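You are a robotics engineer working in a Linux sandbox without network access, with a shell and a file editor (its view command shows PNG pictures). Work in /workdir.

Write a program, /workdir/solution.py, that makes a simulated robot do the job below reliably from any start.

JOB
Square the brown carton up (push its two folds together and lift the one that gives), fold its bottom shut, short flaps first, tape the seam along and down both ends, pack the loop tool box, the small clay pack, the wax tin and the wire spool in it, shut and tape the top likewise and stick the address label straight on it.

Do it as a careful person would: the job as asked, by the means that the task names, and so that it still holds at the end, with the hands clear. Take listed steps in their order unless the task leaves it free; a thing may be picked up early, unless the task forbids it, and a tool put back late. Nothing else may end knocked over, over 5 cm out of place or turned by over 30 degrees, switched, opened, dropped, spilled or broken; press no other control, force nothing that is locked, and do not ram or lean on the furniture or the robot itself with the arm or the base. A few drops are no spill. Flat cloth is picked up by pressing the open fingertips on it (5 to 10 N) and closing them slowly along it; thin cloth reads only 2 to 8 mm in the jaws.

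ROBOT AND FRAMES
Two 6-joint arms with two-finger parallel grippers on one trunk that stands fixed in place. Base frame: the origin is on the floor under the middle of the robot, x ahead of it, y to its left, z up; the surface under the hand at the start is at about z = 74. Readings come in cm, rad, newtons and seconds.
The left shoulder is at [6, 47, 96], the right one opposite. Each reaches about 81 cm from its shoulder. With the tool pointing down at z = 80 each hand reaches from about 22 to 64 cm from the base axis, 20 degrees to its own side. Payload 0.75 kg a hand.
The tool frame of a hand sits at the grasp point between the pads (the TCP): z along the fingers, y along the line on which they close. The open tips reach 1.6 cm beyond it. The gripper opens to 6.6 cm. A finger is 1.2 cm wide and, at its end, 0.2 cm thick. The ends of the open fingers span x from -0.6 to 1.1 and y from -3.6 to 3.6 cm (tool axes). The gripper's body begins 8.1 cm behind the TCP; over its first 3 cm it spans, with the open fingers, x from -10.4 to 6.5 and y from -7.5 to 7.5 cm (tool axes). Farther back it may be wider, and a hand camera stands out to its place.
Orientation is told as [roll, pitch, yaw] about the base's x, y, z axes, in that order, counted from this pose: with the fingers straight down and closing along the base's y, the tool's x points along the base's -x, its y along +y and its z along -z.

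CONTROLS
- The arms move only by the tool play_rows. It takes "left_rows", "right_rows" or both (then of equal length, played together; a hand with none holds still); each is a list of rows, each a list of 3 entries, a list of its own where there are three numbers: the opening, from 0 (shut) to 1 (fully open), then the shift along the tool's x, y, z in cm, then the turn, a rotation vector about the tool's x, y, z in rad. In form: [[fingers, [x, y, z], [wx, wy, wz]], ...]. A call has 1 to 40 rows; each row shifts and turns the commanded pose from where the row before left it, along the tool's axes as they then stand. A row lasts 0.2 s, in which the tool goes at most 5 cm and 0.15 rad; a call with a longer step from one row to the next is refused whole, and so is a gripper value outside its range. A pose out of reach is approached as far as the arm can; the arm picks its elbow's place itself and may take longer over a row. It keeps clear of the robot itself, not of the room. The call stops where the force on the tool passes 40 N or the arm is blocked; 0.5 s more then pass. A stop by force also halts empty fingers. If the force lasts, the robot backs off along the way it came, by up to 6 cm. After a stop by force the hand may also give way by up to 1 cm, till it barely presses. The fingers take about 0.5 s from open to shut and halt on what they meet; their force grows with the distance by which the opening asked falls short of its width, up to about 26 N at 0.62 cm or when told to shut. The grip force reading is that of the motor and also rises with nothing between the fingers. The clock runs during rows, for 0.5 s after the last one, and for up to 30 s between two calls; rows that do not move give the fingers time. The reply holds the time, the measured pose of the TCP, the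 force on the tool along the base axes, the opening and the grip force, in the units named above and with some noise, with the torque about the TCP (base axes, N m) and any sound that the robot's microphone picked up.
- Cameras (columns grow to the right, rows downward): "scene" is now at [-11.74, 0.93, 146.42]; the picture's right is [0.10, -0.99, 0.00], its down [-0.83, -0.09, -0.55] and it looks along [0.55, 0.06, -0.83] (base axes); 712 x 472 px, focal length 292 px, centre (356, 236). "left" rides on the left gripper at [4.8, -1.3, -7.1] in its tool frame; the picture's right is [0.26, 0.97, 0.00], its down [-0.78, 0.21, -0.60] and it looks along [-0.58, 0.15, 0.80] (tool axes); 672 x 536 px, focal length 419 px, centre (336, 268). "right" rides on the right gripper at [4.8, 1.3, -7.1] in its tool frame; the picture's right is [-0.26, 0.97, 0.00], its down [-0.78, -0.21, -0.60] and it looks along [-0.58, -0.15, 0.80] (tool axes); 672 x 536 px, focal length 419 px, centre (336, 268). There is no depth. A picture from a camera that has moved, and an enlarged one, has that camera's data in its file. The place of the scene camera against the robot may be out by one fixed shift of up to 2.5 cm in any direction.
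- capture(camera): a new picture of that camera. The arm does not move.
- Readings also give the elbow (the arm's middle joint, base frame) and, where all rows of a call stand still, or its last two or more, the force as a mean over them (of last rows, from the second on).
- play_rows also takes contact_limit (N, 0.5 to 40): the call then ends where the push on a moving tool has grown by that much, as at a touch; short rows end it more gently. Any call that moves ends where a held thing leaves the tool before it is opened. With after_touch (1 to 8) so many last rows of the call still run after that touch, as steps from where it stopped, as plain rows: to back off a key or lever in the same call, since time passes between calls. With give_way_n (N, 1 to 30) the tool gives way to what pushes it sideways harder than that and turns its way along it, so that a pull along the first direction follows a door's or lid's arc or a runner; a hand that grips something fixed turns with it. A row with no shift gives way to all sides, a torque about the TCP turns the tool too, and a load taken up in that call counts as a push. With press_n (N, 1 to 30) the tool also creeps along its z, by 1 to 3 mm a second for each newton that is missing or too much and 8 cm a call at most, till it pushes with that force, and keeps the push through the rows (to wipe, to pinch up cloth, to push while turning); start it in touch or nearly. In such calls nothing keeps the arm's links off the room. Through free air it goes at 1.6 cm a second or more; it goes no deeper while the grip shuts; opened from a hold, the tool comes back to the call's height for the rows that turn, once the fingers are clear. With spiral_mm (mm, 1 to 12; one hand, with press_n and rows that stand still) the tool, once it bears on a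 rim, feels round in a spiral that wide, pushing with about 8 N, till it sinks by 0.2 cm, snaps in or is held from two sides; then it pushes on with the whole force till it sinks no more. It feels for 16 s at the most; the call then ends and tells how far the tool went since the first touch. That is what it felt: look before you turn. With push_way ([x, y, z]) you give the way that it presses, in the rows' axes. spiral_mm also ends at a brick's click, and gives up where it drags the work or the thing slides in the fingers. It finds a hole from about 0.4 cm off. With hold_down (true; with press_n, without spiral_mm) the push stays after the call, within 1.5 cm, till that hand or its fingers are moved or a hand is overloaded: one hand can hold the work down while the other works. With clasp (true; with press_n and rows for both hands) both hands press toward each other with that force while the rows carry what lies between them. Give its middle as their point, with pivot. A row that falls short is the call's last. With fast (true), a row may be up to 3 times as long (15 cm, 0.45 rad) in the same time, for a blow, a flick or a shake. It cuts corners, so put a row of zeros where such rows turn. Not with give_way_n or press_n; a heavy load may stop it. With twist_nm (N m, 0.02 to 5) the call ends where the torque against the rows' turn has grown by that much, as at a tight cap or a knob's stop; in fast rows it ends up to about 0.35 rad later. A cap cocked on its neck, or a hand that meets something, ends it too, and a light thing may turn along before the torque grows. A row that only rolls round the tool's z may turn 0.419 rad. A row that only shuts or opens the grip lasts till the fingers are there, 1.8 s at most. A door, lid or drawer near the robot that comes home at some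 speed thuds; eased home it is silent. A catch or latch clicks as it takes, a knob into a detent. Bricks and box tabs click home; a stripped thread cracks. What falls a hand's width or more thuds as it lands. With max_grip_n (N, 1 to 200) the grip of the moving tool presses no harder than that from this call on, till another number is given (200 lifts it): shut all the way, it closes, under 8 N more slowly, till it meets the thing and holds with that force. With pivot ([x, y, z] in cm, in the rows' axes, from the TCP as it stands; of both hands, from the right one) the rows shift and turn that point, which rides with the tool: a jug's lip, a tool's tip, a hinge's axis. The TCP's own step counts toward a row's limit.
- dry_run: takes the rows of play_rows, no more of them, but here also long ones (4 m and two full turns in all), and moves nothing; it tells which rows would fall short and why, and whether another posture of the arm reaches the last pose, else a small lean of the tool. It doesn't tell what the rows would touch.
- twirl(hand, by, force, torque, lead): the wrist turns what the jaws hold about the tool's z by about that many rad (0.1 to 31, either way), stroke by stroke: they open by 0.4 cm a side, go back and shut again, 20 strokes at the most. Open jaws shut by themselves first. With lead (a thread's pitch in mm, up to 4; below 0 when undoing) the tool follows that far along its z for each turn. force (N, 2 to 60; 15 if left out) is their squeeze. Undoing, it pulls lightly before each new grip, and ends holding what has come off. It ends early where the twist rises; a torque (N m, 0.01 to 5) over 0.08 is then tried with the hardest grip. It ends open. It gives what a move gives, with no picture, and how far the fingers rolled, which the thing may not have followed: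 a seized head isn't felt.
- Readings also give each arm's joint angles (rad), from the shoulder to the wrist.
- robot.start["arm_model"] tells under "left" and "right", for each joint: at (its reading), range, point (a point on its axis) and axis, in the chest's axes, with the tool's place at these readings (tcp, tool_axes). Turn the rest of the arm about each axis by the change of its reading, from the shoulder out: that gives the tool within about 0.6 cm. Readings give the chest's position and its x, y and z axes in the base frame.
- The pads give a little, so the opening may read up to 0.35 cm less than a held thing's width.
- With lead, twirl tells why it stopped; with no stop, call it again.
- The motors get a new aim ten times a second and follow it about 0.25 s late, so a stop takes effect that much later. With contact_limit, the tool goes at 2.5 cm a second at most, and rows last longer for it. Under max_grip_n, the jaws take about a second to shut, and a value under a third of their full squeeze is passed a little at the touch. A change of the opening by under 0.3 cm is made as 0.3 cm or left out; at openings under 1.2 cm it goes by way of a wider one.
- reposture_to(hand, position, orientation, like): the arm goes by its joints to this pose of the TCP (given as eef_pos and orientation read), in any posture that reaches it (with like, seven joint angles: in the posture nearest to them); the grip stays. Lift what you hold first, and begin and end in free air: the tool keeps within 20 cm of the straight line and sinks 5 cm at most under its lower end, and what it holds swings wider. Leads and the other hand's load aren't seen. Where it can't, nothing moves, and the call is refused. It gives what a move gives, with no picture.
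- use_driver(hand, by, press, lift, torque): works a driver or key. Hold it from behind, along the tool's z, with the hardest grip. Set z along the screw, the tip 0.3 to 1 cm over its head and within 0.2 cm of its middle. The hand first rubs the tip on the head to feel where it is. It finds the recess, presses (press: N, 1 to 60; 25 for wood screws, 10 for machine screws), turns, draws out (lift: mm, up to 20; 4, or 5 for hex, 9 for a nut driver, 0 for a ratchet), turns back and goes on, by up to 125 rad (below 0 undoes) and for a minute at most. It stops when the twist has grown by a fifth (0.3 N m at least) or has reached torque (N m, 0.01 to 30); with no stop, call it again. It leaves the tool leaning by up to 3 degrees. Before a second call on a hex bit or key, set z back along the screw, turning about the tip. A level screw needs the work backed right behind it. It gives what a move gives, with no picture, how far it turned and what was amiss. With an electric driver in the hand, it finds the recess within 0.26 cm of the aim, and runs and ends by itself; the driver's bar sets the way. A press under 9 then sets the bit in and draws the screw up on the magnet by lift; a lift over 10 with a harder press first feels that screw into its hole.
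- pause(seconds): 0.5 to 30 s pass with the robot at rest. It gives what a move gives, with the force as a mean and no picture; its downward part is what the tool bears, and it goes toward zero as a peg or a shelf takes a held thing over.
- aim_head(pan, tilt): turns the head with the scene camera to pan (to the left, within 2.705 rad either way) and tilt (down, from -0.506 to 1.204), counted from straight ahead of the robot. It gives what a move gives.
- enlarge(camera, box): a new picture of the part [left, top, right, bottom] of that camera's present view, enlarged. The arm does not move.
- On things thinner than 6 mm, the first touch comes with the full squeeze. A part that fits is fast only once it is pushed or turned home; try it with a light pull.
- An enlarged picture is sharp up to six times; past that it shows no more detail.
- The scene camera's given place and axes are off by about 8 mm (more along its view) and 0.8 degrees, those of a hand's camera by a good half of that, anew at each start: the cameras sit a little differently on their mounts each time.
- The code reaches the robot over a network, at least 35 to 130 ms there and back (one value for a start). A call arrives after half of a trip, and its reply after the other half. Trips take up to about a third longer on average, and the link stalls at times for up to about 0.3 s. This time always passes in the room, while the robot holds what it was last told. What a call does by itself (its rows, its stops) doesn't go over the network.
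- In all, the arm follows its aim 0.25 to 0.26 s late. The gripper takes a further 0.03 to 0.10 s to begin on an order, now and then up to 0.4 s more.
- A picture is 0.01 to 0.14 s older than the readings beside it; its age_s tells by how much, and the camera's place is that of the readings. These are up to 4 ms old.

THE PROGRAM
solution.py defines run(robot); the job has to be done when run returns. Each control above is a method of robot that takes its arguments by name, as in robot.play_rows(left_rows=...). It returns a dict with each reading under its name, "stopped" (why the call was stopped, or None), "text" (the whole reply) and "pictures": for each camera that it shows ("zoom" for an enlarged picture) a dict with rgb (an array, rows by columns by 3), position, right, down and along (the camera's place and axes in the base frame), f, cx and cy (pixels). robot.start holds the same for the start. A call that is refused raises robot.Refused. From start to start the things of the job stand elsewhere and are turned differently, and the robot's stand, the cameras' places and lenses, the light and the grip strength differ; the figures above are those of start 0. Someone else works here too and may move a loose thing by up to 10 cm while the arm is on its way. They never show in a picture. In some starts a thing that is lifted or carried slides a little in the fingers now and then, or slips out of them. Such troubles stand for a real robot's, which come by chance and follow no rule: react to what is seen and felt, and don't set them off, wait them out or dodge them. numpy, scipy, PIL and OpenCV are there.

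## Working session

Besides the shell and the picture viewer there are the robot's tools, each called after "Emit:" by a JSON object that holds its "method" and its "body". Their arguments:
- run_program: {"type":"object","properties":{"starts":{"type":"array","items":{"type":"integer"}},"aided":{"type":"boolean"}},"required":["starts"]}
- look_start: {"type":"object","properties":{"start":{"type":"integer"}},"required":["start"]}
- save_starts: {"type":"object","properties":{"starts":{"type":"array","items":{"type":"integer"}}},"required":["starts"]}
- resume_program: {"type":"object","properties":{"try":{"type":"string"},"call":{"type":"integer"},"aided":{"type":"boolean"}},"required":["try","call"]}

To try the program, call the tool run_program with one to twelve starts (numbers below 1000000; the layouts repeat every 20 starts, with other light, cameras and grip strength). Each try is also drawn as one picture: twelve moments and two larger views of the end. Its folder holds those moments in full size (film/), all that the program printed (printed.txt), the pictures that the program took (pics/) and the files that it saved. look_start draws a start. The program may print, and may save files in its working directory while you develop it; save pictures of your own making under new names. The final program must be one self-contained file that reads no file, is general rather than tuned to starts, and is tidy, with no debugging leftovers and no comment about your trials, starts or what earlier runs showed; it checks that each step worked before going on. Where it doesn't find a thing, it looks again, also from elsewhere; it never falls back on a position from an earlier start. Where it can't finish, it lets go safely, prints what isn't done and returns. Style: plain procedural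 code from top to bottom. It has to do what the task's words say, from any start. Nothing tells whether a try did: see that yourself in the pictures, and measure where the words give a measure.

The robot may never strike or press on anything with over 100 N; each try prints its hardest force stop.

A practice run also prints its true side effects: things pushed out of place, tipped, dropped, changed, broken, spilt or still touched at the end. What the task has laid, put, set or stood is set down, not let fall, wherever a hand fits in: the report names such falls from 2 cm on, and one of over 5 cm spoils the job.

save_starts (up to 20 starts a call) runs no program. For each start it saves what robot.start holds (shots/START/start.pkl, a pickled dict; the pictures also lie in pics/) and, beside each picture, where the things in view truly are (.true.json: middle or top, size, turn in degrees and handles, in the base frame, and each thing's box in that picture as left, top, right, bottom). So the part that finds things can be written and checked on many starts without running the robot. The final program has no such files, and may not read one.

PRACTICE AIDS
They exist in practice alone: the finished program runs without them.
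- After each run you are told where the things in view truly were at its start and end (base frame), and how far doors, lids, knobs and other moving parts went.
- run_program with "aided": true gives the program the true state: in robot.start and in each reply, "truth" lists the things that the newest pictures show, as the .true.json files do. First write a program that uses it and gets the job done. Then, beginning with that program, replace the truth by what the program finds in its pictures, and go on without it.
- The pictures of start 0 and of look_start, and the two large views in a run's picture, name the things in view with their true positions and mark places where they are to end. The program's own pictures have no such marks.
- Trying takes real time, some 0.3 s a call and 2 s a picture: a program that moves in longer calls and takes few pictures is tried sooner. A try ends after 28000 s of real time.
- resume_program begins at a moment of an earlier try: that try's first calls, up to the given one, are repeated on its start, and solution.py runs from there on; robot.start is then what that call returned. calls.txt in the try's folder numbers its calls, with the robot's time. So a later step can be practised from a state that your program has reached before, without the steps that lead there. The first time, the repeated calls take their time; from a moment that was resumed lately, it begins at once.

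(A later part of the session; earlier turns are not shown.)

```bash
cd /workdir && cat dev/job.py
```

```text
from vision import *

SIDE = {'left': 1, 'right': -1}
OTHER = {'left': 'right', 'right': 'left'}
LEFT = vec(0, 1, 0)


def at(point, R, *opening):
    """The pose that puts the fingertips at a point."""
    return (point - R @ TIP, R, *opening)


def leaning(toward, degrees, x):
    """The tool pointing down, with its wrist leant toward a side."""
    c, s = cos_sin(degrees)
    return axes(-s * np.asarray(toward) - c * UP, x=x)


def approach(robot, hand, p, R, opening=None, by=None):
    """Comes to a pose from a point a little off it, from behind and above if none is given."""
    if opening is not None:
        S[hand]['grip'] = opening
    swing(robot, hand, p + (3 * UP - 5 * R[:, 2] if by is None else by), R)
    move(robot, hand, p, step=1.5)
    settle(robot, hand)


def withdraw(robot, hand, back=6, up=3):
    shift(robot, hand, up * UP - back * S[hand]['aim'][1][:, 2])


def park(robot, *hands):
    for hand in hands:
        swing(robot, hand, PARK[hand], DOWN)


def on_long_flap(hand, box, along, angle, tilt=None, gap=0):
    """The pose with the jaws astride a long flap: the near one for the left hand, the far one for the right.

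    Angles count inward from upright; with a gap, the inner finger lies on the flap."""
    (c, u, w), k = box, SIDE[hand]
    flap, tool = (np.array(cos_sin(a)) @ [UP, k * w] for a in (angle, angle if tilt is None else tilt))
    R = axes(-np.array(cos_sin(30 if hand == 'left' else 48)) @ [tool, k * u], x=u)
    point = c - k * HALF_WIDTH * w + along * k * u + (4.5 + 0.3 * gap) * flap
    return at(point - gap / 2 * R[:, 1] * np.sign(k * w @ R[:, 1]), R, gap / 6.6)


def pinch_long_flap(robot, hand, box, along, angle):
    p, R, _ = on_long_flap(hand, box, along, angle)
    approach(robot, hand, p, R, 0.6, -8 * R[:, 2])
    grip(robot, hand, 0, 4)


def let_go(robot, hand):
    grip(robot, hand, 0.5, 3)
    withdraw(robot, hand, 7, 1)


def carry_box(robot, hand, box, goal):
    """Takes the light carton, held by a flap, to another place."""
    p, R = S[hand]['aim']
    angle = np.degrees(np.arctan2(np.cross(box[1], goal[1])[2], box[1] @ goal[1]))
    play(robot, {hand: [(box[0] + t * (goal[0] - box[0]) + rz(t * angle) @ (p - box[0]) + min(1, 5 * t, 5 - 5 * t) * 0.8 * UP,
                         rz(t * angle) @ R) for t in np.linspace(0, 1, 16)[1:]]})
    settle(robot, hand)


def through(keys, count=5):
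    """Points on the straight lines from key to key."""
    return [point for a, b in zip(keys, keys[1:]) for point in np.linspace(a, b, count + 1)[1:]]


def between(box, goal, t):
    u = unit(box[1] + t * (goal[1] - box[1]))
    return box[0] + t * (goal[0] - box[0]), u, np.cross(u, UP)


def bend_long_flaps(robot, box, goal, along, start, angle):
    """Bends the two pinched long flaps alike, taking the carton to its goal meanwhile, and eases them back."""
    keys = [(start, start, 0)] + ([(angle, angle, 0)] if angle > -30 else [(-28, -28, 0), (-30, -28, 3.5), (angle, -28, 3.5)])
    play(robot, {hand: [on_long_flap(hand, between(box, goal, min(1, k / 10)), along, *key)
                        for k, key in enumerate(through(keys, 12))] for hand in HANDS})
    DEBUG(robot, 'bent', *HANDS)
    note(robot.pause(seconds=4))
    keys = [keys[-1], (0.45 * angle, 0.45 * angle, keys[-1][2])]
    play(robot, {hand: [on_long_flap(hand, goal, along, *key) for key in through(keys, 8)] for hand in HANDS})


def over_short_hinge(hand, box, inward, height, lean, gap):
    """The pose that puts the inner fingertip at a place measured from the hinge of the hand's short flap."""
    (c, u, w), k = box, SIDE[hand]
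    R = leaning(k * u, lean, k * w)
    point = c + k * (HALF_LENGTH - inward) * u + (height - 0.4) * UP - (3.2 if hand == 'left' else 5) * w
    return at(point + gap / 2 * R[:, 1] * np.sign(k * u @ R[:, 1]), R, gap / 6.6)


def fold_short_flap(robot, hand, box):
    """Pushes a short flap in next to the near wall, then nips it against its wall so that it will stay level."""
    keys = [(-2.4, 5.8, 25, 6.6), (0, 5.9, 25, 6.6), (3.5, 5, 25, 6.6), (5.4, 2.9, 18, 6.6), (5.5, -0.9, 14, 6.6),
            (4.7, -2.1, 14, 5.8), (3.2, -2.8, 14, 4.2), (1.3, -2.8, 14, 1.35)]
    approach(robot, hand, *over_short_hinge(hand, box, *keys[0]), 6 * UP + SIDE[hand] * box[1])
    for i, j in ((0, 2), (2, 4), (4, 6), (6, 7)):
        play(robot, {hand: [over_short_hinge(hand, box, *key) for key in through(keys[i:j + 1])]})
        DEBUG(robot, j, hand)


def release_short_flaps(robot, box):
    note(robot.pause(seconds=10))
    keys = [(1.3, -2.8, 14, 1.35), (3, -2, 14, 4.2), (3, 2, 14, 4.6), (1, 9, 14, 4.6)]
    play(robot, {hand: [over_short_hinge(hand, box, *key) for key in through(keys)] for hand in HANDS})


def press_long_flaps(robot, box):
    """Pushes both half-shut long flaps down at once, so that the carton stays where it is."""
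    c, u, w = box

    def arc(hand, angle):
        k, (cos, sin) = SIDE[hand], cos_sin(angle)
        r = np.interp(angle, [0, 90], [6.2, 5.2])
        point = c - k * (HALF_WIDTH - r * sin + cos) * w + (r * cos + 0.3 * sin) * UP
        return at(point, leaning(k * rz(11) @ u, 45 - 5 * k, -w))
    for hand in HANDS:
        approach(robot, hand, *arc(hand, 8), 0, 6 * UP - 3 * SIDE[hand] * w)
    for lo, hi in ((8, 45), (45, 70), (70, 104)):
        play(robot, {hand: [arc(hand, a) for a in np.linspace(lo, hi, 9)[1:]] for hand in HANDS})
        DEBUG(robot, hi, *HANDS)
    note(robot.pause(seconds=6))
    play(robot, {hand: [arc(hand, a) for a in np.linspace(100, 30, 9)] for hand in HANDS})
    for hand in HANDS:
        withdraw(robot, hand, 5, 4)


def hold_seam(robot, box):
    """Holds both long flaps down with the open left hand, one finger on each."""
    c, u, w = box
    R = leaning(u, 45, -u)
    path = [at(c + 6 * u + (5.3 * cos + 0.6) * UP, R, min(1, (HALF_WIDTH - 5.3 * sin - 0.2) / 3.3))
            for cos, sin in map(cos_sin, np.linspace(40, 90, 10))]
    approach(robot, 'left', *path[0], 3 * UP)
    play(robot, {'left': [(*point, -k * 0.8 * UP) for k, point in enumerate(path)]})
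    press(robot, 'left', -HOLD * UP)


HOLD = 18
ROLLER, ROLL, GUN_LOAD = vec(-17.8, -3.17, 0.8), vec(-7.8, 2.8, -0.7), (3.8, vec(-8.5, 1.4, -0.4))


def gun_facing(yaw, pitch, lean):
    c, s = cos_sin(lean)
    return rz(yaw) @ ry(pitch) @ axes([1, 0, 0], x=[0, s, c])


def gun_rising(handle, yaw):
    """The way from the gun lying on its side to the gun standing on its nose, the table bearing it all the while."""
    path = []
    for turned, pitch, lean, dx, dy in through([(-90, 90, -90, 0, 0), (-63, 50, -75, 4, -1), (-40, 20, -42, 9, -1)], 10):
        R = gun_facing(yaw + turned, pitch, lean)
        z, p = R[2], handle + rz(yaw - 5) @ vec(dx, dy, 0)
        flat = vec(z[0], z[1], 0) / (np.hypot(z[0], z[1]) + 0.02)
        p[2] = TABLE + 0.2 - min((c - r * flat - 2.7 * np.sign(z[2]) * UP) @ z for c, r in ((ROLLER - 1.5 * UP, 1.9), (ROLL, 5.3)))
        path.append((p, R))
    return path


def take_gun(robot, handle, yaw):
    approach(robot, 'right', handle + 4 * UP, rz(yaw) @ DOWN, 0.8, 8 * UP)
    move(robot, 'right', handle, step=1)
    grip(robot, 'right', 0, 4)
    play(robot, {'right': gun_rising(handle, yaw)})
    S['right'].update(load=GUN_LOAD, contact=ROLLER)
    move(robot, 'right', S['right']['aim'][0] + vec(-3, 0, 14), gun_facing(-25, 5, -15))


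def return_gun(robot, handle, yaw):
    path = gun_rising(handle, yaw)[::-1] + [(handle, rz(yaw) @ DOWN)]
    move(robot, 'right', path[0][0] + vec(-3, 0, 14), gun_facing(-25, 5, -15))
    move(robot, 'right', *path[0])
    S['right'].update(load=None, contact=TIP)
    play(robot, {'right': path})
    grip(robot, 'right', 0.8, 3)
    shift(robot, 'right', 12 * UP)


def roller_pose(box, along, height, lean, facing=0, push=0, twist=0):
    """The pose that puts the gun's roller on a place of the seam, measured from its right end.

    Facing tells the surface there: -90 on the right wall, 0 on top and 90 on the left wall.
    Twist is the angle by which the hand is turned ahead of the gun."""
    c, u, w = box
    R, normal = axes(w, x=np.array(cos_sin(lean)) @ [UP, u]) @ ry(-4), np.array(cos_sin(facing)) @ [UP, u]
    return c + (along - SEAM / 2) * u + (height + 0.2) * UP + 1.25 * normal - R @ ROLLER, R @ rz(twist), 0, -push * normal


def pried():
    """The angle by which the gun's handle has levered the jaws open."""
    return np.clip(35 * (width('right') - S['handle'] - 0.03), 0, 25)


def roll_on(robot, box, keys):
    """Leads the roller through keys, offset along the surface by what the soft arm has been straying."""
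    normal = np.array(cos_sin(keys[-1][3])) @ [UP, box[1]]
    S['drift'] -= normal * (normal @ S['drift'])
    play(robot, {'right': [(p + S['drift'], *rest) for p, *rest in (roller_pose(box, *key) for key in keys)]})


def roll(robot, box, keys):
    """Rolls the gun from key to key in short pieces, steering by the readings."""
    for a, b in zip(keys, keys[1:]):
        pieces = int(np.ceil((np.abs(np.subtract(b, a)) / vec(2.5, 2, 12, 45, 20)).max()))
        for part in np.split(np.array(through([a, b], 5 * pieces)), pieces):
            roll_on(robot, box, [(*key, pried()) for key in part])
            (p, R), (q, Q) = roller_pose(box, *part[-1])[:2], pose('right')
            S['drift'] = np.clip(S['drift'] + 0.7 * (p + R @ ROLLER - q - Q @ rz(-pried()) @ ROLLER), -2.5, 2.5)
            DEBUG(robot, part[-1].round(1), 'right', quiet=True)
        DEBUG(robot, b)


SEAM = 22.7


def hold_far_flap(robot, box):
    """Bears on the carton with the left hand, beside the gun's way."""
    c, u, w = box
    side = unit(w + u)
    R = leaning(side, 58, side)
    approach(robot, 'left', *at(c + 5.5 * w + 7.5 * u + 1.8 * UP, R), 0.25, 7 * UP + 3 * u)
    shift(robot, 'left', -1.0 * UP, step=0.5)
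    press(robot, 'left', -12 * UP)


def tape_first_half(robot, box):
    """Lays tape up the right wall and onto the seam, while the left hand holds the flaps."""
    move(robot, 'right', *roller_pose(box, -2, -5.5, -32, -90)[:2])
    settle(robot, 'right')
    S.update(drift=np.zeros(3), handle=width('right'))
    S['right']['trim'] = np.zeros(6)
    roll(robot, box, [(-2, -5.5, -32, -90, 0), (-1, -4.5, -32, -90, 0), (-0.3, -4.5, -32, -90, 0)])
    keys = [(-0.3, -4.5, -32, -90, 0, 0), (0, -4.2, -32, -90, 6, 7), (0, -2.1, -32, -90, 6, 11), (0, 0, -32, -90, 6, 15),
            (0, 3, -32, -90, 3, 15)]
    roll_on(robot, box, through(keys, 4))
    DEBUG(robot, 'wall', quiet=True)
    roll(robot, box, [(0, 1.5, -32, 0, 0), (1.5, 1.5, -20, 0, 0), (1.5, 0, -15, 0, 14), (4, 0, 5, 0, 14), (9, 0, 10, 0, 14)])


def tape_second_half(robot, box):
    """Lays tape along the rest of the seam and down the left wall, and tips the gun back onto its blade."""
    roll(robot, box, [(9, 0, 10, 0, 14), (20, 0, 15, 0, 14), (SEAM - 0.3, 0, 22, 0, 14), (SEAM + 0.3, 0, 42, 45, 5), (SEAM, -0.5, 50, 90, 2)])
    keys = [(SEAM, -0.5, 50, 90, 2, 0), (SEAM, -1, 51, 90, 5, -5), (SEAM, -3, 52, 90, 5, -9), (SEAM, -5.2, 52, 90, 5, -13)]
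    roll_on(robot, box, through(keys, 5))
    DEBUG(robot, 'wall', quiet=True)
    roll_on(robot, box, through([keys[-1], (SEAM + 0.3, -5.2, 32, 90, 2, -11)], 6))
    DEBUG(robot, 'cut', quiet=True)
    keys = [(SEAM + 0.3, -5.2, 32, 90, 2, -11), (SEAM + 1.5, -5, 15, 90, 0, -6), (SEAM + 2.5, -3, 5, 90, 0, 0), (SEAM + 3, 7, 0, 90, 0, 0),
            (SEAM / 2, 8, 0, 90, 0, 0), (0, 8, 0, 90, 0, 0), (-9, 7, -15, 90, 0, 0)]
    roll_on(robot, box, through(keys, 5))


def quarter_turn(robot, place, u, start):
    """Clasps the carton by its ends and rolls it toward the robot by a right angle, close above the table.

    Start tells how far it has been rolled from standing on its top flaps. The right fingertips turn it, the left are a pivot."""
    w = np.cross(u, UP)
    depth, tilt = (4.5, -0.1) if start == 0 else (7.6, 0.1)

    def clasp(hand, angle, gap, push, lift=0):
        k, (cos, sin) = SIDE[hand], cos_sin(start + angle)
        opening, side = sin * w - cos * UP, cos * w + sin * UP
        middle = vec(*place[:2], TABLE + 8.7 * abs(cos) + 7.85 * sin + lift) + (depth - 8.7) * opening + 2.8 * side
        R = leaning(u, 48, -u) if hand == 'left' else axes(u - tilt * opening, x=-opening)
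        return *at(middle + k * (SEAM / 2 + gap + 0.55 * (k > 0)) * u, R), k < 0, -k * push * u

    for hand in HANDS:
        approach(robot, hand, *clasp(hand, 0, 2, 0)[:3], 8 * UP + SIDE[hand] * u)
    for keys, count in (([(0, 2, 0, 0), (0, -0.2, 0, 0), (0, -0.2, 11, 0)], 6), ([(0, -0.2, 11, 0), (10, -0.2, 11, 1), (45, -0.2, 11, 1)], 7),
                        ([(45, -0.2, 11, 1), (80, -0.2, 11, 1), (90, -0.2, 11, 0)], 7), ([(90, -0.2, 11, 0), (90, 0, 0, 0), (90, 2, 0, 0)], 5)):
        log_ease = [ease(hand, [clasp(hand, *key) for key in through(keys, count)]) for hand in HANDS]
        play(robot, {hand: [clasp(hand, *key) for key in through(keys, count)] for hand in HANDS})
        DEBUG(robot, (keys[-1][0], np.round(log_ease, 2).tolist()), *HANDS)
    play(robot, {hand: line(S[hand]['aim'], (S[hand]['aim'][0] + 8 * UP, S[hand]['aim'][1])) for hand in HANDS})


SIZES = {'loop tool box': (13, 3.8, 2.4), 'clay pack': (9, 4.5, 3.2), 'wax tin': (5.1, 5.1, 2.6), 'wire spool': (4.8, 4.8, 3.4)}
PACKING = {'loop tool box': (3.2, 0, 14), 'clay pack': (-3.2, 0, -14), 'wire spool': (3.2, 2.6, 10), 'wax tin': (-3.2, 3.3, -10)}


def put_in(robot, name, box):
    (c, u, w), (aside, level, tilt), (offset, facing) = box, PACKING[name], in_hand(name)

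    def holding(along, height, share):
        R = turn(-np.radians(tilt * share) * u) @ axes(UP, x=u)
        floor = TABLE + 0.9 + level + share * SIZES[name][1] / 2 * abs(cos_sin(tilt)[1])
        return vec(*c[:2], floor + height * (17.5 - level)) + along * u + aside * share * w + R @ offset, R @ facing

    swing(robot, 'left', *holding(20, 1, 0))
    path = [holding(*key) for key in through([(20, 1, 0), (10, 1, 0), (3, 1, 0), (0.5, 0.6, 0.3), (0, 0.35, 0.9), (0, 0.12, 1)], 4)]
    play(robot, {'left': path})
    settle(robot, 'left')
    DEBUG(robot, ('over', round(ease('left', path), 2)), 'left')
    move(robot, 'left', *holding(0, 0, 1), step=0.5)
    DEBUG(robot, 'down', 'left')
    grip(robot, 'left', (SIZES[name][1] + 1.2) / 6.6, 4, max_grip_n=200)
    withdraw(robot, 'left', 3, 0)
    play(robot, {'left': path[-6:3:-1]})


def on_label(point, yaw, pitch, skew=0):
    """The pose with the jaws flat on a point of the label, which runs on toward yaw and down by pitch."""
    return at(point, rz(yaw) @ ry(pitch) @ rz(skew) @ axes([1, 0, 0], y=-UP))


def take_label(robot, middle, yaw):
    d = rz(yaw) @ vec(1, 0, 0)
    point = middle - (LABEL[0] / 2 - 1.2) * d
    rebend(robot, 'left', *on_label(point - 6 * d + 14 * UP, yaw, 14), -1)
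    approach(robot, 'left', *on_label(point - 3 * d + 0.5 * UP, yaw, 14), 0.35, 4 * UP - d)
    DEBUG(robot, 'before', 'left')
    move(robot, 'left', *on_label(point, yaw, 14), step=0.5)
    settle(robot, 'left')
    DEBUG(robot, 'at', 'left')
    grip(robot, 'left', 0, 4)
    DEBUG(robot, 'shut', 'left')
    for k in (1, 2, 3):
        move(robot, 'left', point + k * (0.6 * d + 2.2 * UP) - S['left']['aim'][1] @ TIP, step=0.4)
        DEBUG(robot, k, 'left')
    shift(robot, 'left', 5 * UP, step=0.7)
    DEBUG(robot, 'off', 'left')


def stick_label(robot, box):
    """Lays the label on the near flap, along the seam, pins it, lets it go and wipes it down."""
    c, u, w = box
    yaw, middle = np.degrees(np.arctan2(-u[1], -u[0])), c - 3.1 * w + 0.2 * UP

    def holding(along, height, pitch, aside=0):
        return on_label(middle + along * u + aside * w + height * UP, yaw, pitch)

    def wiping(along, height, gap, push):
        return *at(middle + along * u + height * UP, leaning(-u, 35, u)), gap / 6.6, -push * UP

    swing(robot, 'left', *holding(10, 10, 8))
    move(robot, 'left', *holding(3.4, 6, 8))
    settle(robot, 'left')
    play(robot, {'left': [holding(*key) for key in through([(3.4, 6, 8), (3.4, 3.6, 8), (3.9, 2.2, 12), (4.2, 1.3, 16)], 6)]})
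    approach(robot, 'right', *wiping(-4.2, 1.5, 0, 0)[:3], 7 * UP - 2 * u)
    play(robot, {'right': [wiping(*key) for key in through([(-4.2, 1.5, 0, 0), (-4.2, 0.3, 0, 0), (-4.2, 0.3, 0, 7)])]})
    DEBUG(robot, 'pinned', *HANDS)
    play(robot, {'left': [(*holding(*key), 0.2) for key in through([(4.2, 1.9, 16), (4.2, 1.9, 16), (7.5, 2.2, 16), (11, 6, 25)], 6)]})
    DEBUG(robot, 'out', 'left')
    play(robot, {'left': [(*holding(*key), 0) for key in through([(11, 6, 25, 0), (8.5, 3, 35, 7), (8.5, 0.4, 35, 7)], 6)]})
    press(robot, 'left', -14 * UP)
    DEBUG(robot, 'held', 'left')
    keys = [(-4.2, 0.3, 0, 7), (-4.2, 0.3, 0, 0)]
    for along in (-1.5, 1.5):
        keys += [(along - 1.5, 2, 0, 0), (along, 1.2, 0, 0), (along, 0.3, 0, 4), (along, 0.3, 0, 0)]
    for gap in (0, 4.6):
        keys += [(keys[-1][0], 2.5, 0, 0), (5, 2.5, gap, 0), (5, 0.3, gap, 0), (5, 0.3, gap, 7)]
        keys += [(along, 0.3, gap, 7) for along in (2, -1.5, -5)] + [(-5, 0.3, gap, 0)]
    for k in range(0, len(keys) - 1, 4):
        play(robot, {'right': [wiping(*key) for key in through(keys[k:k + 5])]})
        DEBUG(robot, k, 'right')
    withdraw(robot, 'right', 6, 5)
    press(robot, 'left', 0 * UP)
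    move(robot, 'left', *holding(12, 9, 15, 5))
    move(robot, 'left', *holding(16, 18, 10, 0))
    rebend(robot, 'left', PARK['left'], DOWN, 1)


def DEBUG(robot, *a, **k): pass
```

```bash
cd /workdir && cat dev/vision.py
```

```text
from motion import *

LENGTH, WIDTH, WALL, SHORT_WALL, FLAP, BOARD = 22.0, 15.0, 9.6, 8.8, 7.62, 0.35
LENS = {'left': vec(4.8, -1.3, -7.1), 'right': vec(4.8, 1.3, -7.1)}
FACING = {'left': axes([-0.58, 0.15, 0.8], x=[0.26, 0.97, 0]), 'right': axes([-0.58, -0.15, 0.8], x=[-0.26, 0.97, 0])}
PARK = {'left': vec(25, 55, 110), 'right': vec(25, -55, 110)}


# ---------------------------------------------------------------- pictures

def camera_pose(camera, shot, offset=None, mount=None):
    """Where a camera truly was for a picture, given the errors of the joints and of its mount."""
    place, R = shot['position'], axes(shot['along'], x=shot['right'])
    mount = S[camera]['mount'] if mount is None else mount
    if camera == 'scene':
        return place + mount[:3], turn(mount[3:]) @ R
    offset = S[camera]['offset'] if offset is None else offset
    (p0, R0), (p1, R1) = shot['tool'], fk(camera, shot['joints'] + offset)
    return p1 + R1 @ (R0.T @ (place - p0) + mount[:3]), R1 @ turn(mount[3:]) @ R0.T @ R


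def take(robot, camera, box=None):
    if box is None:
        shot = dict(note(robot.capture(camera=camera))['pictures'][camera])
    else:
        shot = dict(note(robot.enlarge(camera=camera, box=box))['pictures']['zoom'])
    if camera in HANDS:
        shot.update(tool=read_pose(camera), joints=read_joints(camera))
    shot['pose'] = camera_pose(camera, shot)
    return shot


def project(shot, points, at=None):
    place, R = shot['pose'] if at is None else at
    d = (np.asarray(points, float) - place) @ R
    return shot['f'] * d[..., :2] / np.maximum(d[..., 2:], 0.5) + vec(shot['cx'], shot['cy'])


def close_up(robot, centre, radius):
    """An enlarged picture of the scene camera round a point."""
    whole = S['overview']
    u, v = project(whole, centre)
    r = radius * whole['f'] / ((centre - whole['pose'][0]) @ whole['pose'][1][:, 2])
    rows, columns = whole['rgb'].shape[:2]
    box = np.clip([u - 1.5 * r, v - r, u + 1.5 * r, v + r], 0, [columns, rows, columns, rows])
    return take(robot, 'scene', [int(b) for b in box])


def plan_view(shot, image, z, centre, radius):
    """An image as if all lay at height z and was seen from above, and the place of each half centimetre in it."""
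    steps = np.arange(-radius, radius, 0.5)
    grid = np.stack(np.meshgrid(centre[0] + steps, centre[1] + steps, z, indexing='ij'), -1)[:, :, 0]
    uv = project(shot, grid).astype(np.float32) - 0.5
    return cv2.remap(image, uv[..., 0], uv[..., 1], cv2.INTER_LINEAR, borderValue=np.nan), grid


def find_edges(shot, channel, points, along, inward, reach, at=None, least=0.06):
    """Seeks the step in a channel across each point of a model's edges: image points, normals, found."""
    uv = project(shot, points, at)
    tangent = project(shot, points + 0.1 * along, at) - uv
    normal = tangent[:, ::-1] * vec(-1, 1) / np.linalg.norm(tangent, axis=1, keepdims=True)
    normal *= -np.sign(((project(shot, points + 0.1 * inward, at) - uv) * normal).sum(1, keepdims=True))
    steps = np.arange(-reach - 2, reach + 2.01, 0.25)
    probes = uv[:, None] + steps[None, :, None] * normal[:, None] - 0.5
    values = map_coordinates(channel, [probes[..., 1], probes[..., 0]], order=1, cval=np.nan)
    steps = steps[4:-4]
    fall = np.nan_to_num(values[:, :-8] - values[:, 8:]) * (1 - 0.3 * np.abs(steps) / reach)
    peak = fall.max(1, keepdims=True)
    near = np.clip(fall.argmax(1)[:, None] + np.arange(-4, 5), 0, len(steps) - 1)
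    share = np.maximum(np.take_along_axis(fall, near, 1) - 0.5 * peak, 0) + 1e-9
    return uv + normal * ((steps[near] * share).sum(1) / share.sum(1))[:, None], normal, peak[:, 0] > least


def edge_points(edges, spacing=1.2):
    """Points, directions and inward directions along edges given as (from, to, inward)."""
    rows = []
    for a, b, inward in np.array(edges, float):
        count = max(2, int(np.linalg.norm(b - a) / spacing))
        rows += [(a + (b - a) * t, unit(b - a), inward) for t in np.arange(1, count + 1) / (count + 1)]
    return np.array(rows).transpose(1, 0, 2)


def climb(score, x, steps, halvings):
    """Pattern search for the greatest score; a step of zero keeps that value fixed."""
    x, best = np.array(x, float), score(x)
    for size in 0.5 ** np.arange(halvings + 1):
        for _ in range(12):
            start = x
            for step in np.diag(steps)[np.nonzero(steps)[0]] * size:
                best, x = max([(best, x)] + [(score(y), y) for y in (x + step, x - step)], key=first)
            if x is start:
                break
            best, x = max([(best, x), (score(2 * x - start), 2 * x - start)], key=first)
    return x, best


def paint(shot, image, solids, value):
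    """Fills the outlines of convex solids, each given by its corners."""
    for corners in solids:
        uv = np.clip(project(shot, corners) - 0.5, -3000, 3000)
        cv2.fillConvexPoly(image, cv2.convexHull((16 * uv).astype(np.int32)), value, shift=4)
    return image


def covered(shot, image, solids):
    """The sum and the mean of an image over the outlines of some solids."""
    mask = paint(shot, np.zeros(image.shape, np.uint8), solids, 1)
    mean = cv2.mean(image, mask)[0]
    return mean * cv2.countNonZero(mask), mean


def balanced(shot):
    """The picture in units of the grey table's colour."""
    grid = np.stack(np.meshgrid(np.arange(30, 62), np.arange(-40, 42), TABLE), -1).reshape(-1, 3)
    rgb = cv2.GaussianBlur(shot['rgb'].astype(np.float32), (0, 0), 0.8)
    uv = project(shot, grid).astype(int)
    some = rgb[tuple(uv[((uv >= 0) & (uv < rgb.shape[1::-1])).all(1)].T[::-1])]
    grey = some[np.ptp(some, axis=1) < 0.28 * some.mean(1)]
    if len(grey) < 20:
        return rgb / 90
    level = grey.mean(1)
    return rgb / np.median(grey[np.abs(level / np.percentile(level, 72) - 1.05) < 0.2], axis=0)


def ramp(image, low, high):
    return np.clip(2 * (image - low) / (high - low) - 1, -1, 1).astype(np.float32)


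def colours(shot):
    """For each colour, an image that runs from -1 where it is surely absent to 1 where it surely is."""
    if 'colours' not in shot:
        rgb = balanced(shot)
        level = rgb.mean(2)
        r, g, b = np.moveaxis(rgb / (level[..., None] + 0.15), 2, 0)
        bright, warm = ramp(level, 1.35, 1.75), ramp(r - b, 0.12, 0.28)
        red, green = ramp(r - 1.7 * g, 0, 0.5), ramp(g - np.maximum(r, b), 0.1, 0.3)
        blue = np.minimum(ramp(b - np.maximum(r, g), 0.25, 0.6), ramp(rgb[..., 2], 0.4, 0.8))
        shot['colours'] = dict(
            red=np.maximum(red, np.minimum(bright, 0)), green=np.maximum(green, np.minimum(bright, 0)),
            blue=np.maximum(blue, np.minimum(bright, 0)), orange=ramp(r - b, 0.85, 1.2),
            cream=np.minimum(np.maximum(bright, np.minimum(warm, 0.5)), -np.maximum(green, ramp(r - 2.2 * g, 0, 0.5))),
            white=np.minimum(ramp(level, 0.4, 2), ramp(r - b, 0.6, 0.3)),
            yellow=np.minimum(ramp(g - b, 0.5, 0.8), ramp(r - g, 0.6, 0.4)),
            brown=np.maximum(ramp(r - b, 0.2, 0.5), -np.clip((level - 0.35) / 0.25, 0.1, 1)),
            shades=np.dstack([np.log(level + 0.1), 0.7 * (r - b)]))
    return shot['colours']


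# ---------------------------------------------------------------- the flat carton and the calibration

def flat_model(place):
    """The edges of the flaps that lie on top of the flat carton at (x, y, yaw) of its middle."""
    edges, half, slot = [], (LENGTH + WIDTH) / 2, 0.27
    for s in (1, -1):
        for a, b, root, za, zb in ((WIDTH - half + slot, half - slot, WALL / 2, 1.22, 1.22),
                                   (slot - half, WIDTH - half - slot, SHORT_WALL / 2, 0.71, 1.21)):
            near, far = s * root, s * (root + FLAP)
            edges += [((a, near, za), (a, far, za), (1, 0, 0)), ((b, near, zb), (b, far, zb), (-1, 0, 0)),
                      ((a, far, za), (b, far, zb), (0, -s, 0))]
    points, along, inward = edge_points(edges) @ rz(place[2]).T
    return points + vec(place[0], place[1], TABLE), along, inward


def spot_flat(shot, guess=(42, -15, -90), radius=45, turns=90):
    """The rough (x, y, yaw) of the flat carton in a picture, or None."""
    rgb = cv2.GaussianBlur(shot['rgb'].astype(np.float32), (0, 0), 1.5)
    brown, grid = plan_view(shot, np.where(rgb.sum(2) > 60, (rgb[..., 0] - rgb[..., 2]) / (rgb.sum(2) + 40), np.nan), TABLE + 1, guess, radius)
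    if np.isfinite(brown).sum() < 3000:
        return None
    score = np.nan_to_num(ramp(brown - np.nanpercentile(brown, 15), 0.05, 0.11))
    u, v = np.meshgrid(*[np.arange(-26, 26.1, 0.5)] * 2, indexing='ij')
    best = (0, None)
    for yaw in guess[2] + np.arange(-turns, turns, 2):
        c, s = cos_sin(yaw)
        out = np.maximum(np.abs(c * u + s * v) - (LENGTH + WIDTH) / 2, np.abs(c * v - s * u) - WALL / 2 - FLAP)
        shape = ((out < 0) * 1.0 - (out >= 0) * (out < 3)).astype(np.float32)
        match = cv2.filter2D(score, -1, shape, borderType=cv2.BORDER_CONSTANT)
        k = np.unravel_index(match.argmax(), match.shape)
        if match[k] > best[0]:
            best = (match[k], vec(*grid[k][:2], yaw))
    return best[1] if best[0] > 2000 else None


def redness(shot):
    return (shot['rgb'][..., 0].astype(np.float32) - shot['rgb'][..., 2]) / 300


def find_flat(robot, guess):
    for radius in (23, 34):
        shot = close_up(robot, vec(*guess[:2], TABLE), radius)
        place = spot_flat(shot, guess, radius + 17, 2 * radius)
        if place is None:
            continue
        for reach in (12, 6, 3):
            uv, normal, found = find_edges(shot, redness(shot), *flat_model(place), reach)
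            place = least_squares(lambda x: ((project(shot, flat_model(x)[0]) - uv) * normal).sum(1) * found, place, loss='cauchy').x
        if found.sum() > 50:
            return place
    raise Failure('the flat carton was not found')


def flat_sighting(shot, rough):
    """Matches the flat carton's edges in a picture from a camera whose place is only roughly known."""
    rough = spot_flat(shot, rough, 32, 14)
    if rough is None:
        return None
    model, (place, R), x = flat_model(rough), shot['pose'], np.zeros(6)
    for reach in (16, 10, 6, 4, 3, 3):
        uv, normal, found = find_edges(shot, redness(shot), *model, reach, (place + x[:3], turn(x[3:] / 30) @ R))

        def misfit(x):
            return ((project(shot, model[0], (place + x[:3], turn(x[3:] / 30) @ R)) - uv) * normal).sum(1)
        x = least_squares(lambda x: np.r_[misfit(x)[found], x * (1 if reach > 8 else 0.1)], x, loss='cauchy', f_scale=max(0.3, reach / 8)).x
    found &= np.abs(misfit(x)) < 1
    return (uv, normal, found) if found.sum() > 60 else None


def viewpoints(hand, centre, count):
    """Reachable poses from which a hand's camera sees a point, with the wrist in many postures."""
    dice, pool = np.random.default_rng(0), []
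    for _ in range(1500):
        sight = unit([dice.uniform(-0.6, 0.8), dice.uniform(-0.3, 1.2) * SIGN[hand], -1])
        R = axes(sight, x=[0.3, 1, 0.1]) @ rz(dice.uniform(0, 360)) @ rx(-9) @ FACING[hand].T
        p = centre - sight * dice.uniform(32, 42) - R @ LENS[hand]
        q = ik(hand, p, R)
        if p[2] > TABLE + 20 and 22 < p[0] < 52 and slack(q) > 0.15 and q[4] < 1.7 and abs(q[3]) < 1.6 and abs(q[5]) < 2.5:
            pool.append((q, p, R))
    chosen = pool[:1]
    while len(chosen) < count:
        chosen.append(max(pool, key=lambda a: min(np.linalg.norm((a[0] - b[0]) * vec(2, 2, 1, 1, 2, 1)) for b in chosen)))
    return [(p, R) for _, p, R in sorted(chosen, key=lambda a: a[0][5])]


def gather_views(robot, rough):
    centre = vec(rough[0], rough[1], TABLE + 1)
    views = [('scene', close_up(robot, centre, 21))]
    for hand in HANDS:
        for p, R in viewpoints(hand, centre, 9):
            try:
                swing(robot, hand, p, R)
            except robot.Refused:
                continue
            note(robot.pause(seconds=0.5))
            views.append((hand, take(robot, hand)))
        swing(robot, hand, PARK[hand], DOWN)
    return views


def fit_errors(views, rough):
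    """The errors of the joints and cameras, and the flat carton's place, that best explain the views."""
    def unpack(y):
        errors = {'scene': dict(mount=np.r_[1.5 * y[24:27], np.radians(0.6) * y[27:30]])}
        for hand, z in zip(HANDS, (y[:12], y[12:24])):
            errors[hand] = dict(offset=np.radians([0.7, 0.4, 0.4, 3, 3, 3]) * z[:6],
                                mount=np.r_[FACING[hand] @ (vec(0.3, 0.3, 0.8) * z[6:9]), np.radians(0.3) * z[9:]])
        return errors, rough + vec(3, 3, 5) * y[30:]

    def distances(y):
        errors, place = unpack(y)
        points = flat_model(place)[0]
        return [((project(shot, points, camera_pose(camera, shot, **errors[camera])) - seen[0]) * seen[1]).sum(1)[seen[2]]
                if seen else np.zeros(0) for (camera, shot), seen in zip(views, sightings)]

    def misfit(y, scale):
        d = np.concatenate(distances(y))
        return np.r_[y, np.sign(d) * scale * np.sqrt(np.log1p((d / scale) ** 2)) / 5]

    sightings, y = [flat_sighting(shot, rough) for _, shot in views], np.zeros(33)
    for scale in (40, 8, 3):
        y = least_squares(misfit, y, args=(scale,), ftol=1e-4).x
    for reach in (8, 4):
        errors, place = unpack(y)
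        sightings = [find_edges(shot, redness(shot), *flat_model(place), reach, camera_pose(camera, shot, **errors[camera]))
                     for camera, shot in views]
        y = least_squares(misfit, y, args=(reach / 3,), ftol=1e-4).x
    matched = [camera for (camera, _), d in zip(views, distances(y)) if (np.abs(d) < 2.5).sum() > 50]
    S['fit'] = [np.median(np.abs(d)).round(1) if len(d) else None for d in distances(y)]
    return (*unpack(y), 'scene' in matched and min(matched.count(hand) for hand in HANDS) >= 5)


def calibrate(robot):
    """Finds the errors of both arms and all three cameras from views of the flat carton; gives its place."""
    S['scene'] = dict(mount=np.zeros(6))
    for hand in HANDS:
        swing(robot, hand, PARK[hand], DOWN)
    note(robot.aim_head(pan=-0.05, tilt=0.85))
    for _ in range(3):
        S['overview'] = take(robot, 'scene')
        rough = spot_flat(S['overview'])
        if rough is None:
            continue
        rough = find_flat(robot, rough)
        views = gather_views(robot, rough)
        if np.abs(find_flat(robot, rough) - rough).max() > 0.7:
            continue
        errors, place, good = fit_errors(views, rough)
        if good:
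            for camera in errors:
                S[camera].update(errors[camera])
            S['overview']['pose'] = camera_pose('scene', S['overview'])
            for hand in HANDS:
                swing(robot, hand, PARK[hand], DOWN)
            return place
    raise Failure('the flat carton was not found')


# ---------------------------------------------------------------- the things on the table
# A size is (length, width, rounding, height); a thing is its place (x, y, yaw) followed by its size.

ITEMS = {'loop tool box': ((13, 3.8, 0, 2.4), 'green'), 'clay pack': ((9, 4.5, 0, 3.2), 'cream'),
         'wire spool': ((4.8, 4.8, 2.4, 3.4), 'blue'), 'wax tin': ((5.1, 5.1, 2.55, 2.6), 'red')}
TUB, FEEDER, LABEL = (11.8, 11.8, 5.9, 11.1), (12, 12, 0, 7.5), (11.4, 7.6, 0, 7.5)
GUN = {'roll': ((7.9, 2.6), (10.5, 10.5, 5.25, 5.3), 0.5), 'handle': ((-4.65, -0.1), (12.5, 2, 0, 4.4), 1.4)}
CORNERS = np.array([(a, b) for a in (-1, 1) for b in (-1, 1)])


def beyond(place, ahead, aside=0):
    return vec(*place[:3]) + rz(place[2]) @ vec(ahead, aside, 0)


def beside(points, thing):
    """How far points lie outside a thing's footprint."""
    x, y, yaw, length, wide, rounding = thing[:6]
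    local = np.abs((points[..., :2] - vec(x, y)) @ rz(yaw)[:2, :2]) - vec(length, wide) / 2 + rounding
    return np.linalg.norm(np.maximum(local, 0), axis=-1) + np.minimum(local.max(-1), 0) - rounding


def clearance(points, names):
    return min(np.maximum(beside(points, S['things'][name]), points[:, 2] - TABLE - S['things'][name][6]).min() for name in names)


def others(*names):
    return [name for name in S['things'] if name not in names]


def solid(thing, foot=0):
    """The corners of a block, or of a can if it has a rounding."""
    x, y, yaw, length, wide, rounding, high = thing
    rim = np.array(cos_sin(np.arange(0, 360, 15))).T * rounding if rounding else CORNERS * vec(length, wide) / 2
    return np.vstack([np.c_[rim, np.full(len(rim), z)] for z in (foot, high)]) @ rz(yaw).T + vec(x, y, TABLE)


def spot(shot, image, size, z, centre, radius, hollow=99):
    """How well a footprint at height z fills a colour that ends round it, and the place where it does so best."""
    reach = int(np.hypot(*size[:2])) + 7
    view, grid = plan_view(shot, image, z, centre, radius + reach / 2)
    patch, found = np.stack(np.meshgrid(*[np.arange(-reach, reach + 1) / 2] * 2, indexing='ij'), -1), []
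    for yaw in range(-80, 100, 180 if size[2] else 10):
        out = beside(patch, (0, 0, yaw, *size))
        inside, ring = (out < 0) & (out > -hollow), (out > 0.7) & (out < 3)
        match = cv2.filter2D(np.nan_to_num(view, nan=-0.3), -1, (inside / inside.sum() - ring / ring.sum()) / 2)
        match = match[reach:-reach, reach:-reach]
        k = np.unravel_index(match.argmax(), match.shape)
        found.append((match[k], vec(*grid[reach:, reach:][k][:2], yaw)))
    return max(found, key=first)


def fit_solids(shot, image, solids, guess, turns=True):
    return climb(lambda x: covered(shot, image, solids(x))[0], guess, vec(1, 1, 6 * turns), 4)[0]


def item_colour(shot, name):
    hidden = [solid(np.add(S['things'][other], (0, 0, 0, 1, 1, 0.5 * (other == 'tub'), 0.3)), 7 * (other == 'label'))
              for other in ('tub', 'label', 'carton') if other in S['things']]
    return paint(shot, colours(shot)[ITEMS[name][1]].copy(), hidden, -0.1)


def find_item(shot, name, centre, radius):
    size, image = ITEMS[name][0], item_colour(shot, name)
    match, place = spot(shot, image, size, TABLE + 0.7 * size[3], centre, radius)
    if match > 0.55:
        S['things'][name] = (*fit_solids(shot, image, lambda x: [solid((*x, *size))], place, not size[2]), *size)
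    DEBUG(None, 'item', name, match, shot)
    return match > 0.55


def find_label(shot, centre, radius):
    white = colours(shot)['white']
    match, place = spot(shot, white, LABEL, TABLE + LABEL[3], centre, radius)
    if match > 0.55:
        place = fit_solids(shot, white, lambda x: [solid((*x, *LABEL), LABEL[3])], place)
        S['things'].update(label=(*place, *LABEL), feeder=(*beyond(place, 2), *FEEDER))
    DEBUG(None, 'item', 'label', match, shot)
    return match > 0.55


def find_gun(shot, centre, radius):
    """Finds the tape gun; its place is that of the grip on its handle."""
    def parts(place):
        return [solid((*beyond(place, *offset), *size), foot) for offset, size, foot in GUN.values()]

    orange = colours(shot)['orange']
    match, roll = spot(shot, orange, GUN['roll'][1], TABLE + 4, centre, radius)
    places = [beyond((*roll[:2], yaw), *np.negative(GUN['roll'][0])) for yaw in range(-90, 91, 4)]
    place = fit_solids(shot, orange, parts, max(places, key=lambda x: covered(shot, orange, parts(x))[0]))
    found = match > 0.55 and covered(shot, orange, parts(place)[1:])[1] > 0.2
    if found:
        S['gun'] = place
        S['things'].update({name: (*beyond(place, *offset), *size) for name, (offset, size, _) in GUN.items()})
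    DEBUG(None, 'item', 'gun', match, shot)
    return found


def find_tub(shot, centre, radius):
    match, place = spot(shot, colours(shot)['yellow'], TUB, TABLE + TUB[3], centre, radius, hollow=1)
    if match > 0.25:
        S['things']['tub'] = (*place, *TUB)
    return match > 0.25


def table_edge(shot):
    """The x of the table's front edge: its brown rim, or the robot's own deck where that hides it."""
    view, grid = plan_view(shot, colours(shot)['brown'], TABLE, (28, 15), 30)
    brown = np.nanpercentile(view[44:76], 35, axis=1)
    return grid[44 + brown.argmax(), 0, 0] + 1 if brown.max() > 0 else 22


# ---------------------------------------------------------------- the opened carton
# Its state is its place, its skew and the angles of the four upper flaps, counted inward from upright.

HALF_LENGTH, HALF_WIDTH = 11.15, 7.65
X, Y, YAW, SKEW, NEAR, FAR, LEFT_END, RIGHT_END = range(8)
RIM = np.array([(1, t, 1, 0) for t in np.linspace(-0.9, 0.9, 7)] + [(t, 1, 0, 1) for t in np.linspace(-0.94, 0.94, 18)])
RIM = np.vstack([RIM, -RIM])


def carton_panels(state, stance):
    """Middle and half sides of each wall and flap. The carton is 'lying', 'on flaps' or 'on bottom'."""
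    c, s = cos_sin(state[SKEW])
    along, across, panels = vec(0, 1, 0), vec(c, s, 0), []
    sides = ((-HALF_WIDTH * across, along, NEAR), (HALF_WIDTH * across, -along, FAR),
             (HALF_LENGTH * along, across, LEFT_END), (-HALF_LENGTH * along, -across, RIGHT_END))
    for middle, way, flap in sides:
        half, high = (HALF_LENGTH, WALL / 2) if flap in (NEAR, FAR) else (HALF_WIDTH, SHORT_WALL / 2)
        panels.append((middle, half * way, high * UP))
        for k, angle in ((1, state[flap]), (-1, 90 * (stance == 'on bottom'))):
            c, s = cos_sin(angle)
            reach = FLAP / 2 * (k * c * UP + s * vec(way[1], -way[0], 0))
            panels.append((middle + k * high * UP + reach, (half - 0.35) * way, reach))
    height = {'lying': HALF_WIDTH * across[0] + 0.2, 'on flaps': WALL / 2 + FLAP, 'on bottom': WALL / 2 + 0.2}[stance]
    panels = np.array(panels) @ (rz(state[YAW]) @ ry(-90 * (stance == 'lying'))).T
    panels[:, 0] += vec(state[X], state[Y], TABLE + height)
    return panels


def carton_edges(shot, panels):
    """Image points and outward normals of the panels' outlines, where no other panel hides them."""
    eye, middle, sides = shot['pose'][0], panels[:, 0], panels[:, 1:]
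    units = sides / np.linalg.norm(sides, axis=2, keepdims=True)
    normal = np.cross(units[:, 0], units[:, 1])
    points, out, along = middle[:, None] + RIM[:, :2] @ sides, RIM[:, 2:] @ units, RIM[:, :1:-1] @ units
    sideways = np.cross(along, points - eye)
    sideways *= np.sign((sideways * out).sum(2, keepdims=True))
    points = points + BOARD / 2 * normal[:, None] * np.sign((sideways * normal[:, None]).sum(2, keepdims=True))
    rays = points.reshape(-1, 3) - eye
    t = ((middle - eye) * normal).sum(1) / (rays @ normal.T + 1e-9)
    hits = eye + t[..., None] * rays[:, None] - middle
    inside = (np.abs(np.einsum('npk,pak->npa', hits, units)) < np.linalg.norm(sides, axis=2) + 0.1).all(2)
    own = np.repeat(np.eye(len(panels), dtype=bool), len(RIM), axis=0)
    seen = ~(inside & (t < 0.997) & ~own).any(1)
    uv = project(shot, eye + rays[seen])
    tangent = project(shot, eye + rays[seen] + 0.1 * along.reshape(-1, 3)[seen]) - uv
    return uv, tangent[:, ::-1] * vec(-1, 1) / np.linalg.norm(tangent, axis=1, keepdims=True)


def fit_carton(shot, guess, stance, free):
    """The state that best fits the carton's outline and edges, the share of those edges that show, and how brown it is."""
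    brown, shades = colours(shot)['brown'], colours(shot)['shades']
    near_card = cv2.dilate((brown > 0.5).astype(np.float32), np.ones((7, 7)))[..., None]
    pixel = np.linalg.norm(vec(guess[X], guess[Y], 85) - shot['pose'][0]) / shot['f']

    def slopes(blur):
        return (np.dstack(np.gradient(cv2.GaussianBlur(shades, (0, 0), blur), axis=(1, 0))) * 2.5 * blur * near_card).astype(np.float32)

    def outline(state):
        panels = carton_panels(state, stance)
        return covered(shot, brown, panels[:, :1] + CORNERS @ panels[:, 1:])

    def edges(state, slope):
        uv, normal = carton_edges(shot, carton_panels(state, stance))
        g = cv2.remap(slope, (uv - 0.5).astype(np.float32)[None], None, cv2.INTER_LINEAR)[0].reshape(-1, 2, 2)
        step = np.linalg.norm((g * normal[..., None]).sum(1), axis=1)
        return step / (step + 0.15)

    def score(state, slope):
        return (edges(state, slope) - 0.25).sum() + 1.5 * pixel ** 2 * outline(state)[0]

    index, rough, fine = np.arange(8), slopes(3), slopes(1.5)
    steps = vec(1, 1, 3, 3, 8, 8, 8, 8) * np.isin(index, free)
    state = climb(lambda x: outline(x)[0], guess, 3 * steps * (index < (4 if stance == 'lying' else 3)), 2)[0]
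    for _ in range(2):
        for flap in index[NEAR:][steps[NEAR:] > 0]:
            options = [np.where(index == flap, angle, state) for angle in range(-48, 103, 5)]
            state = max(options, key=lambda x: score(x, rough) - 0.1 * abs(x[flap] - guess[flap]))
        state = climb(lambda x: score(x, rough), state, steps / 2, 1)[0]
    state = climb(lambda x: score(x, fine), state, steps / 4, 2)[0]
    return state, edges(state, fine).mean(), outline(state)[1]


def DEBUG(robot, *a, **k): pass
```

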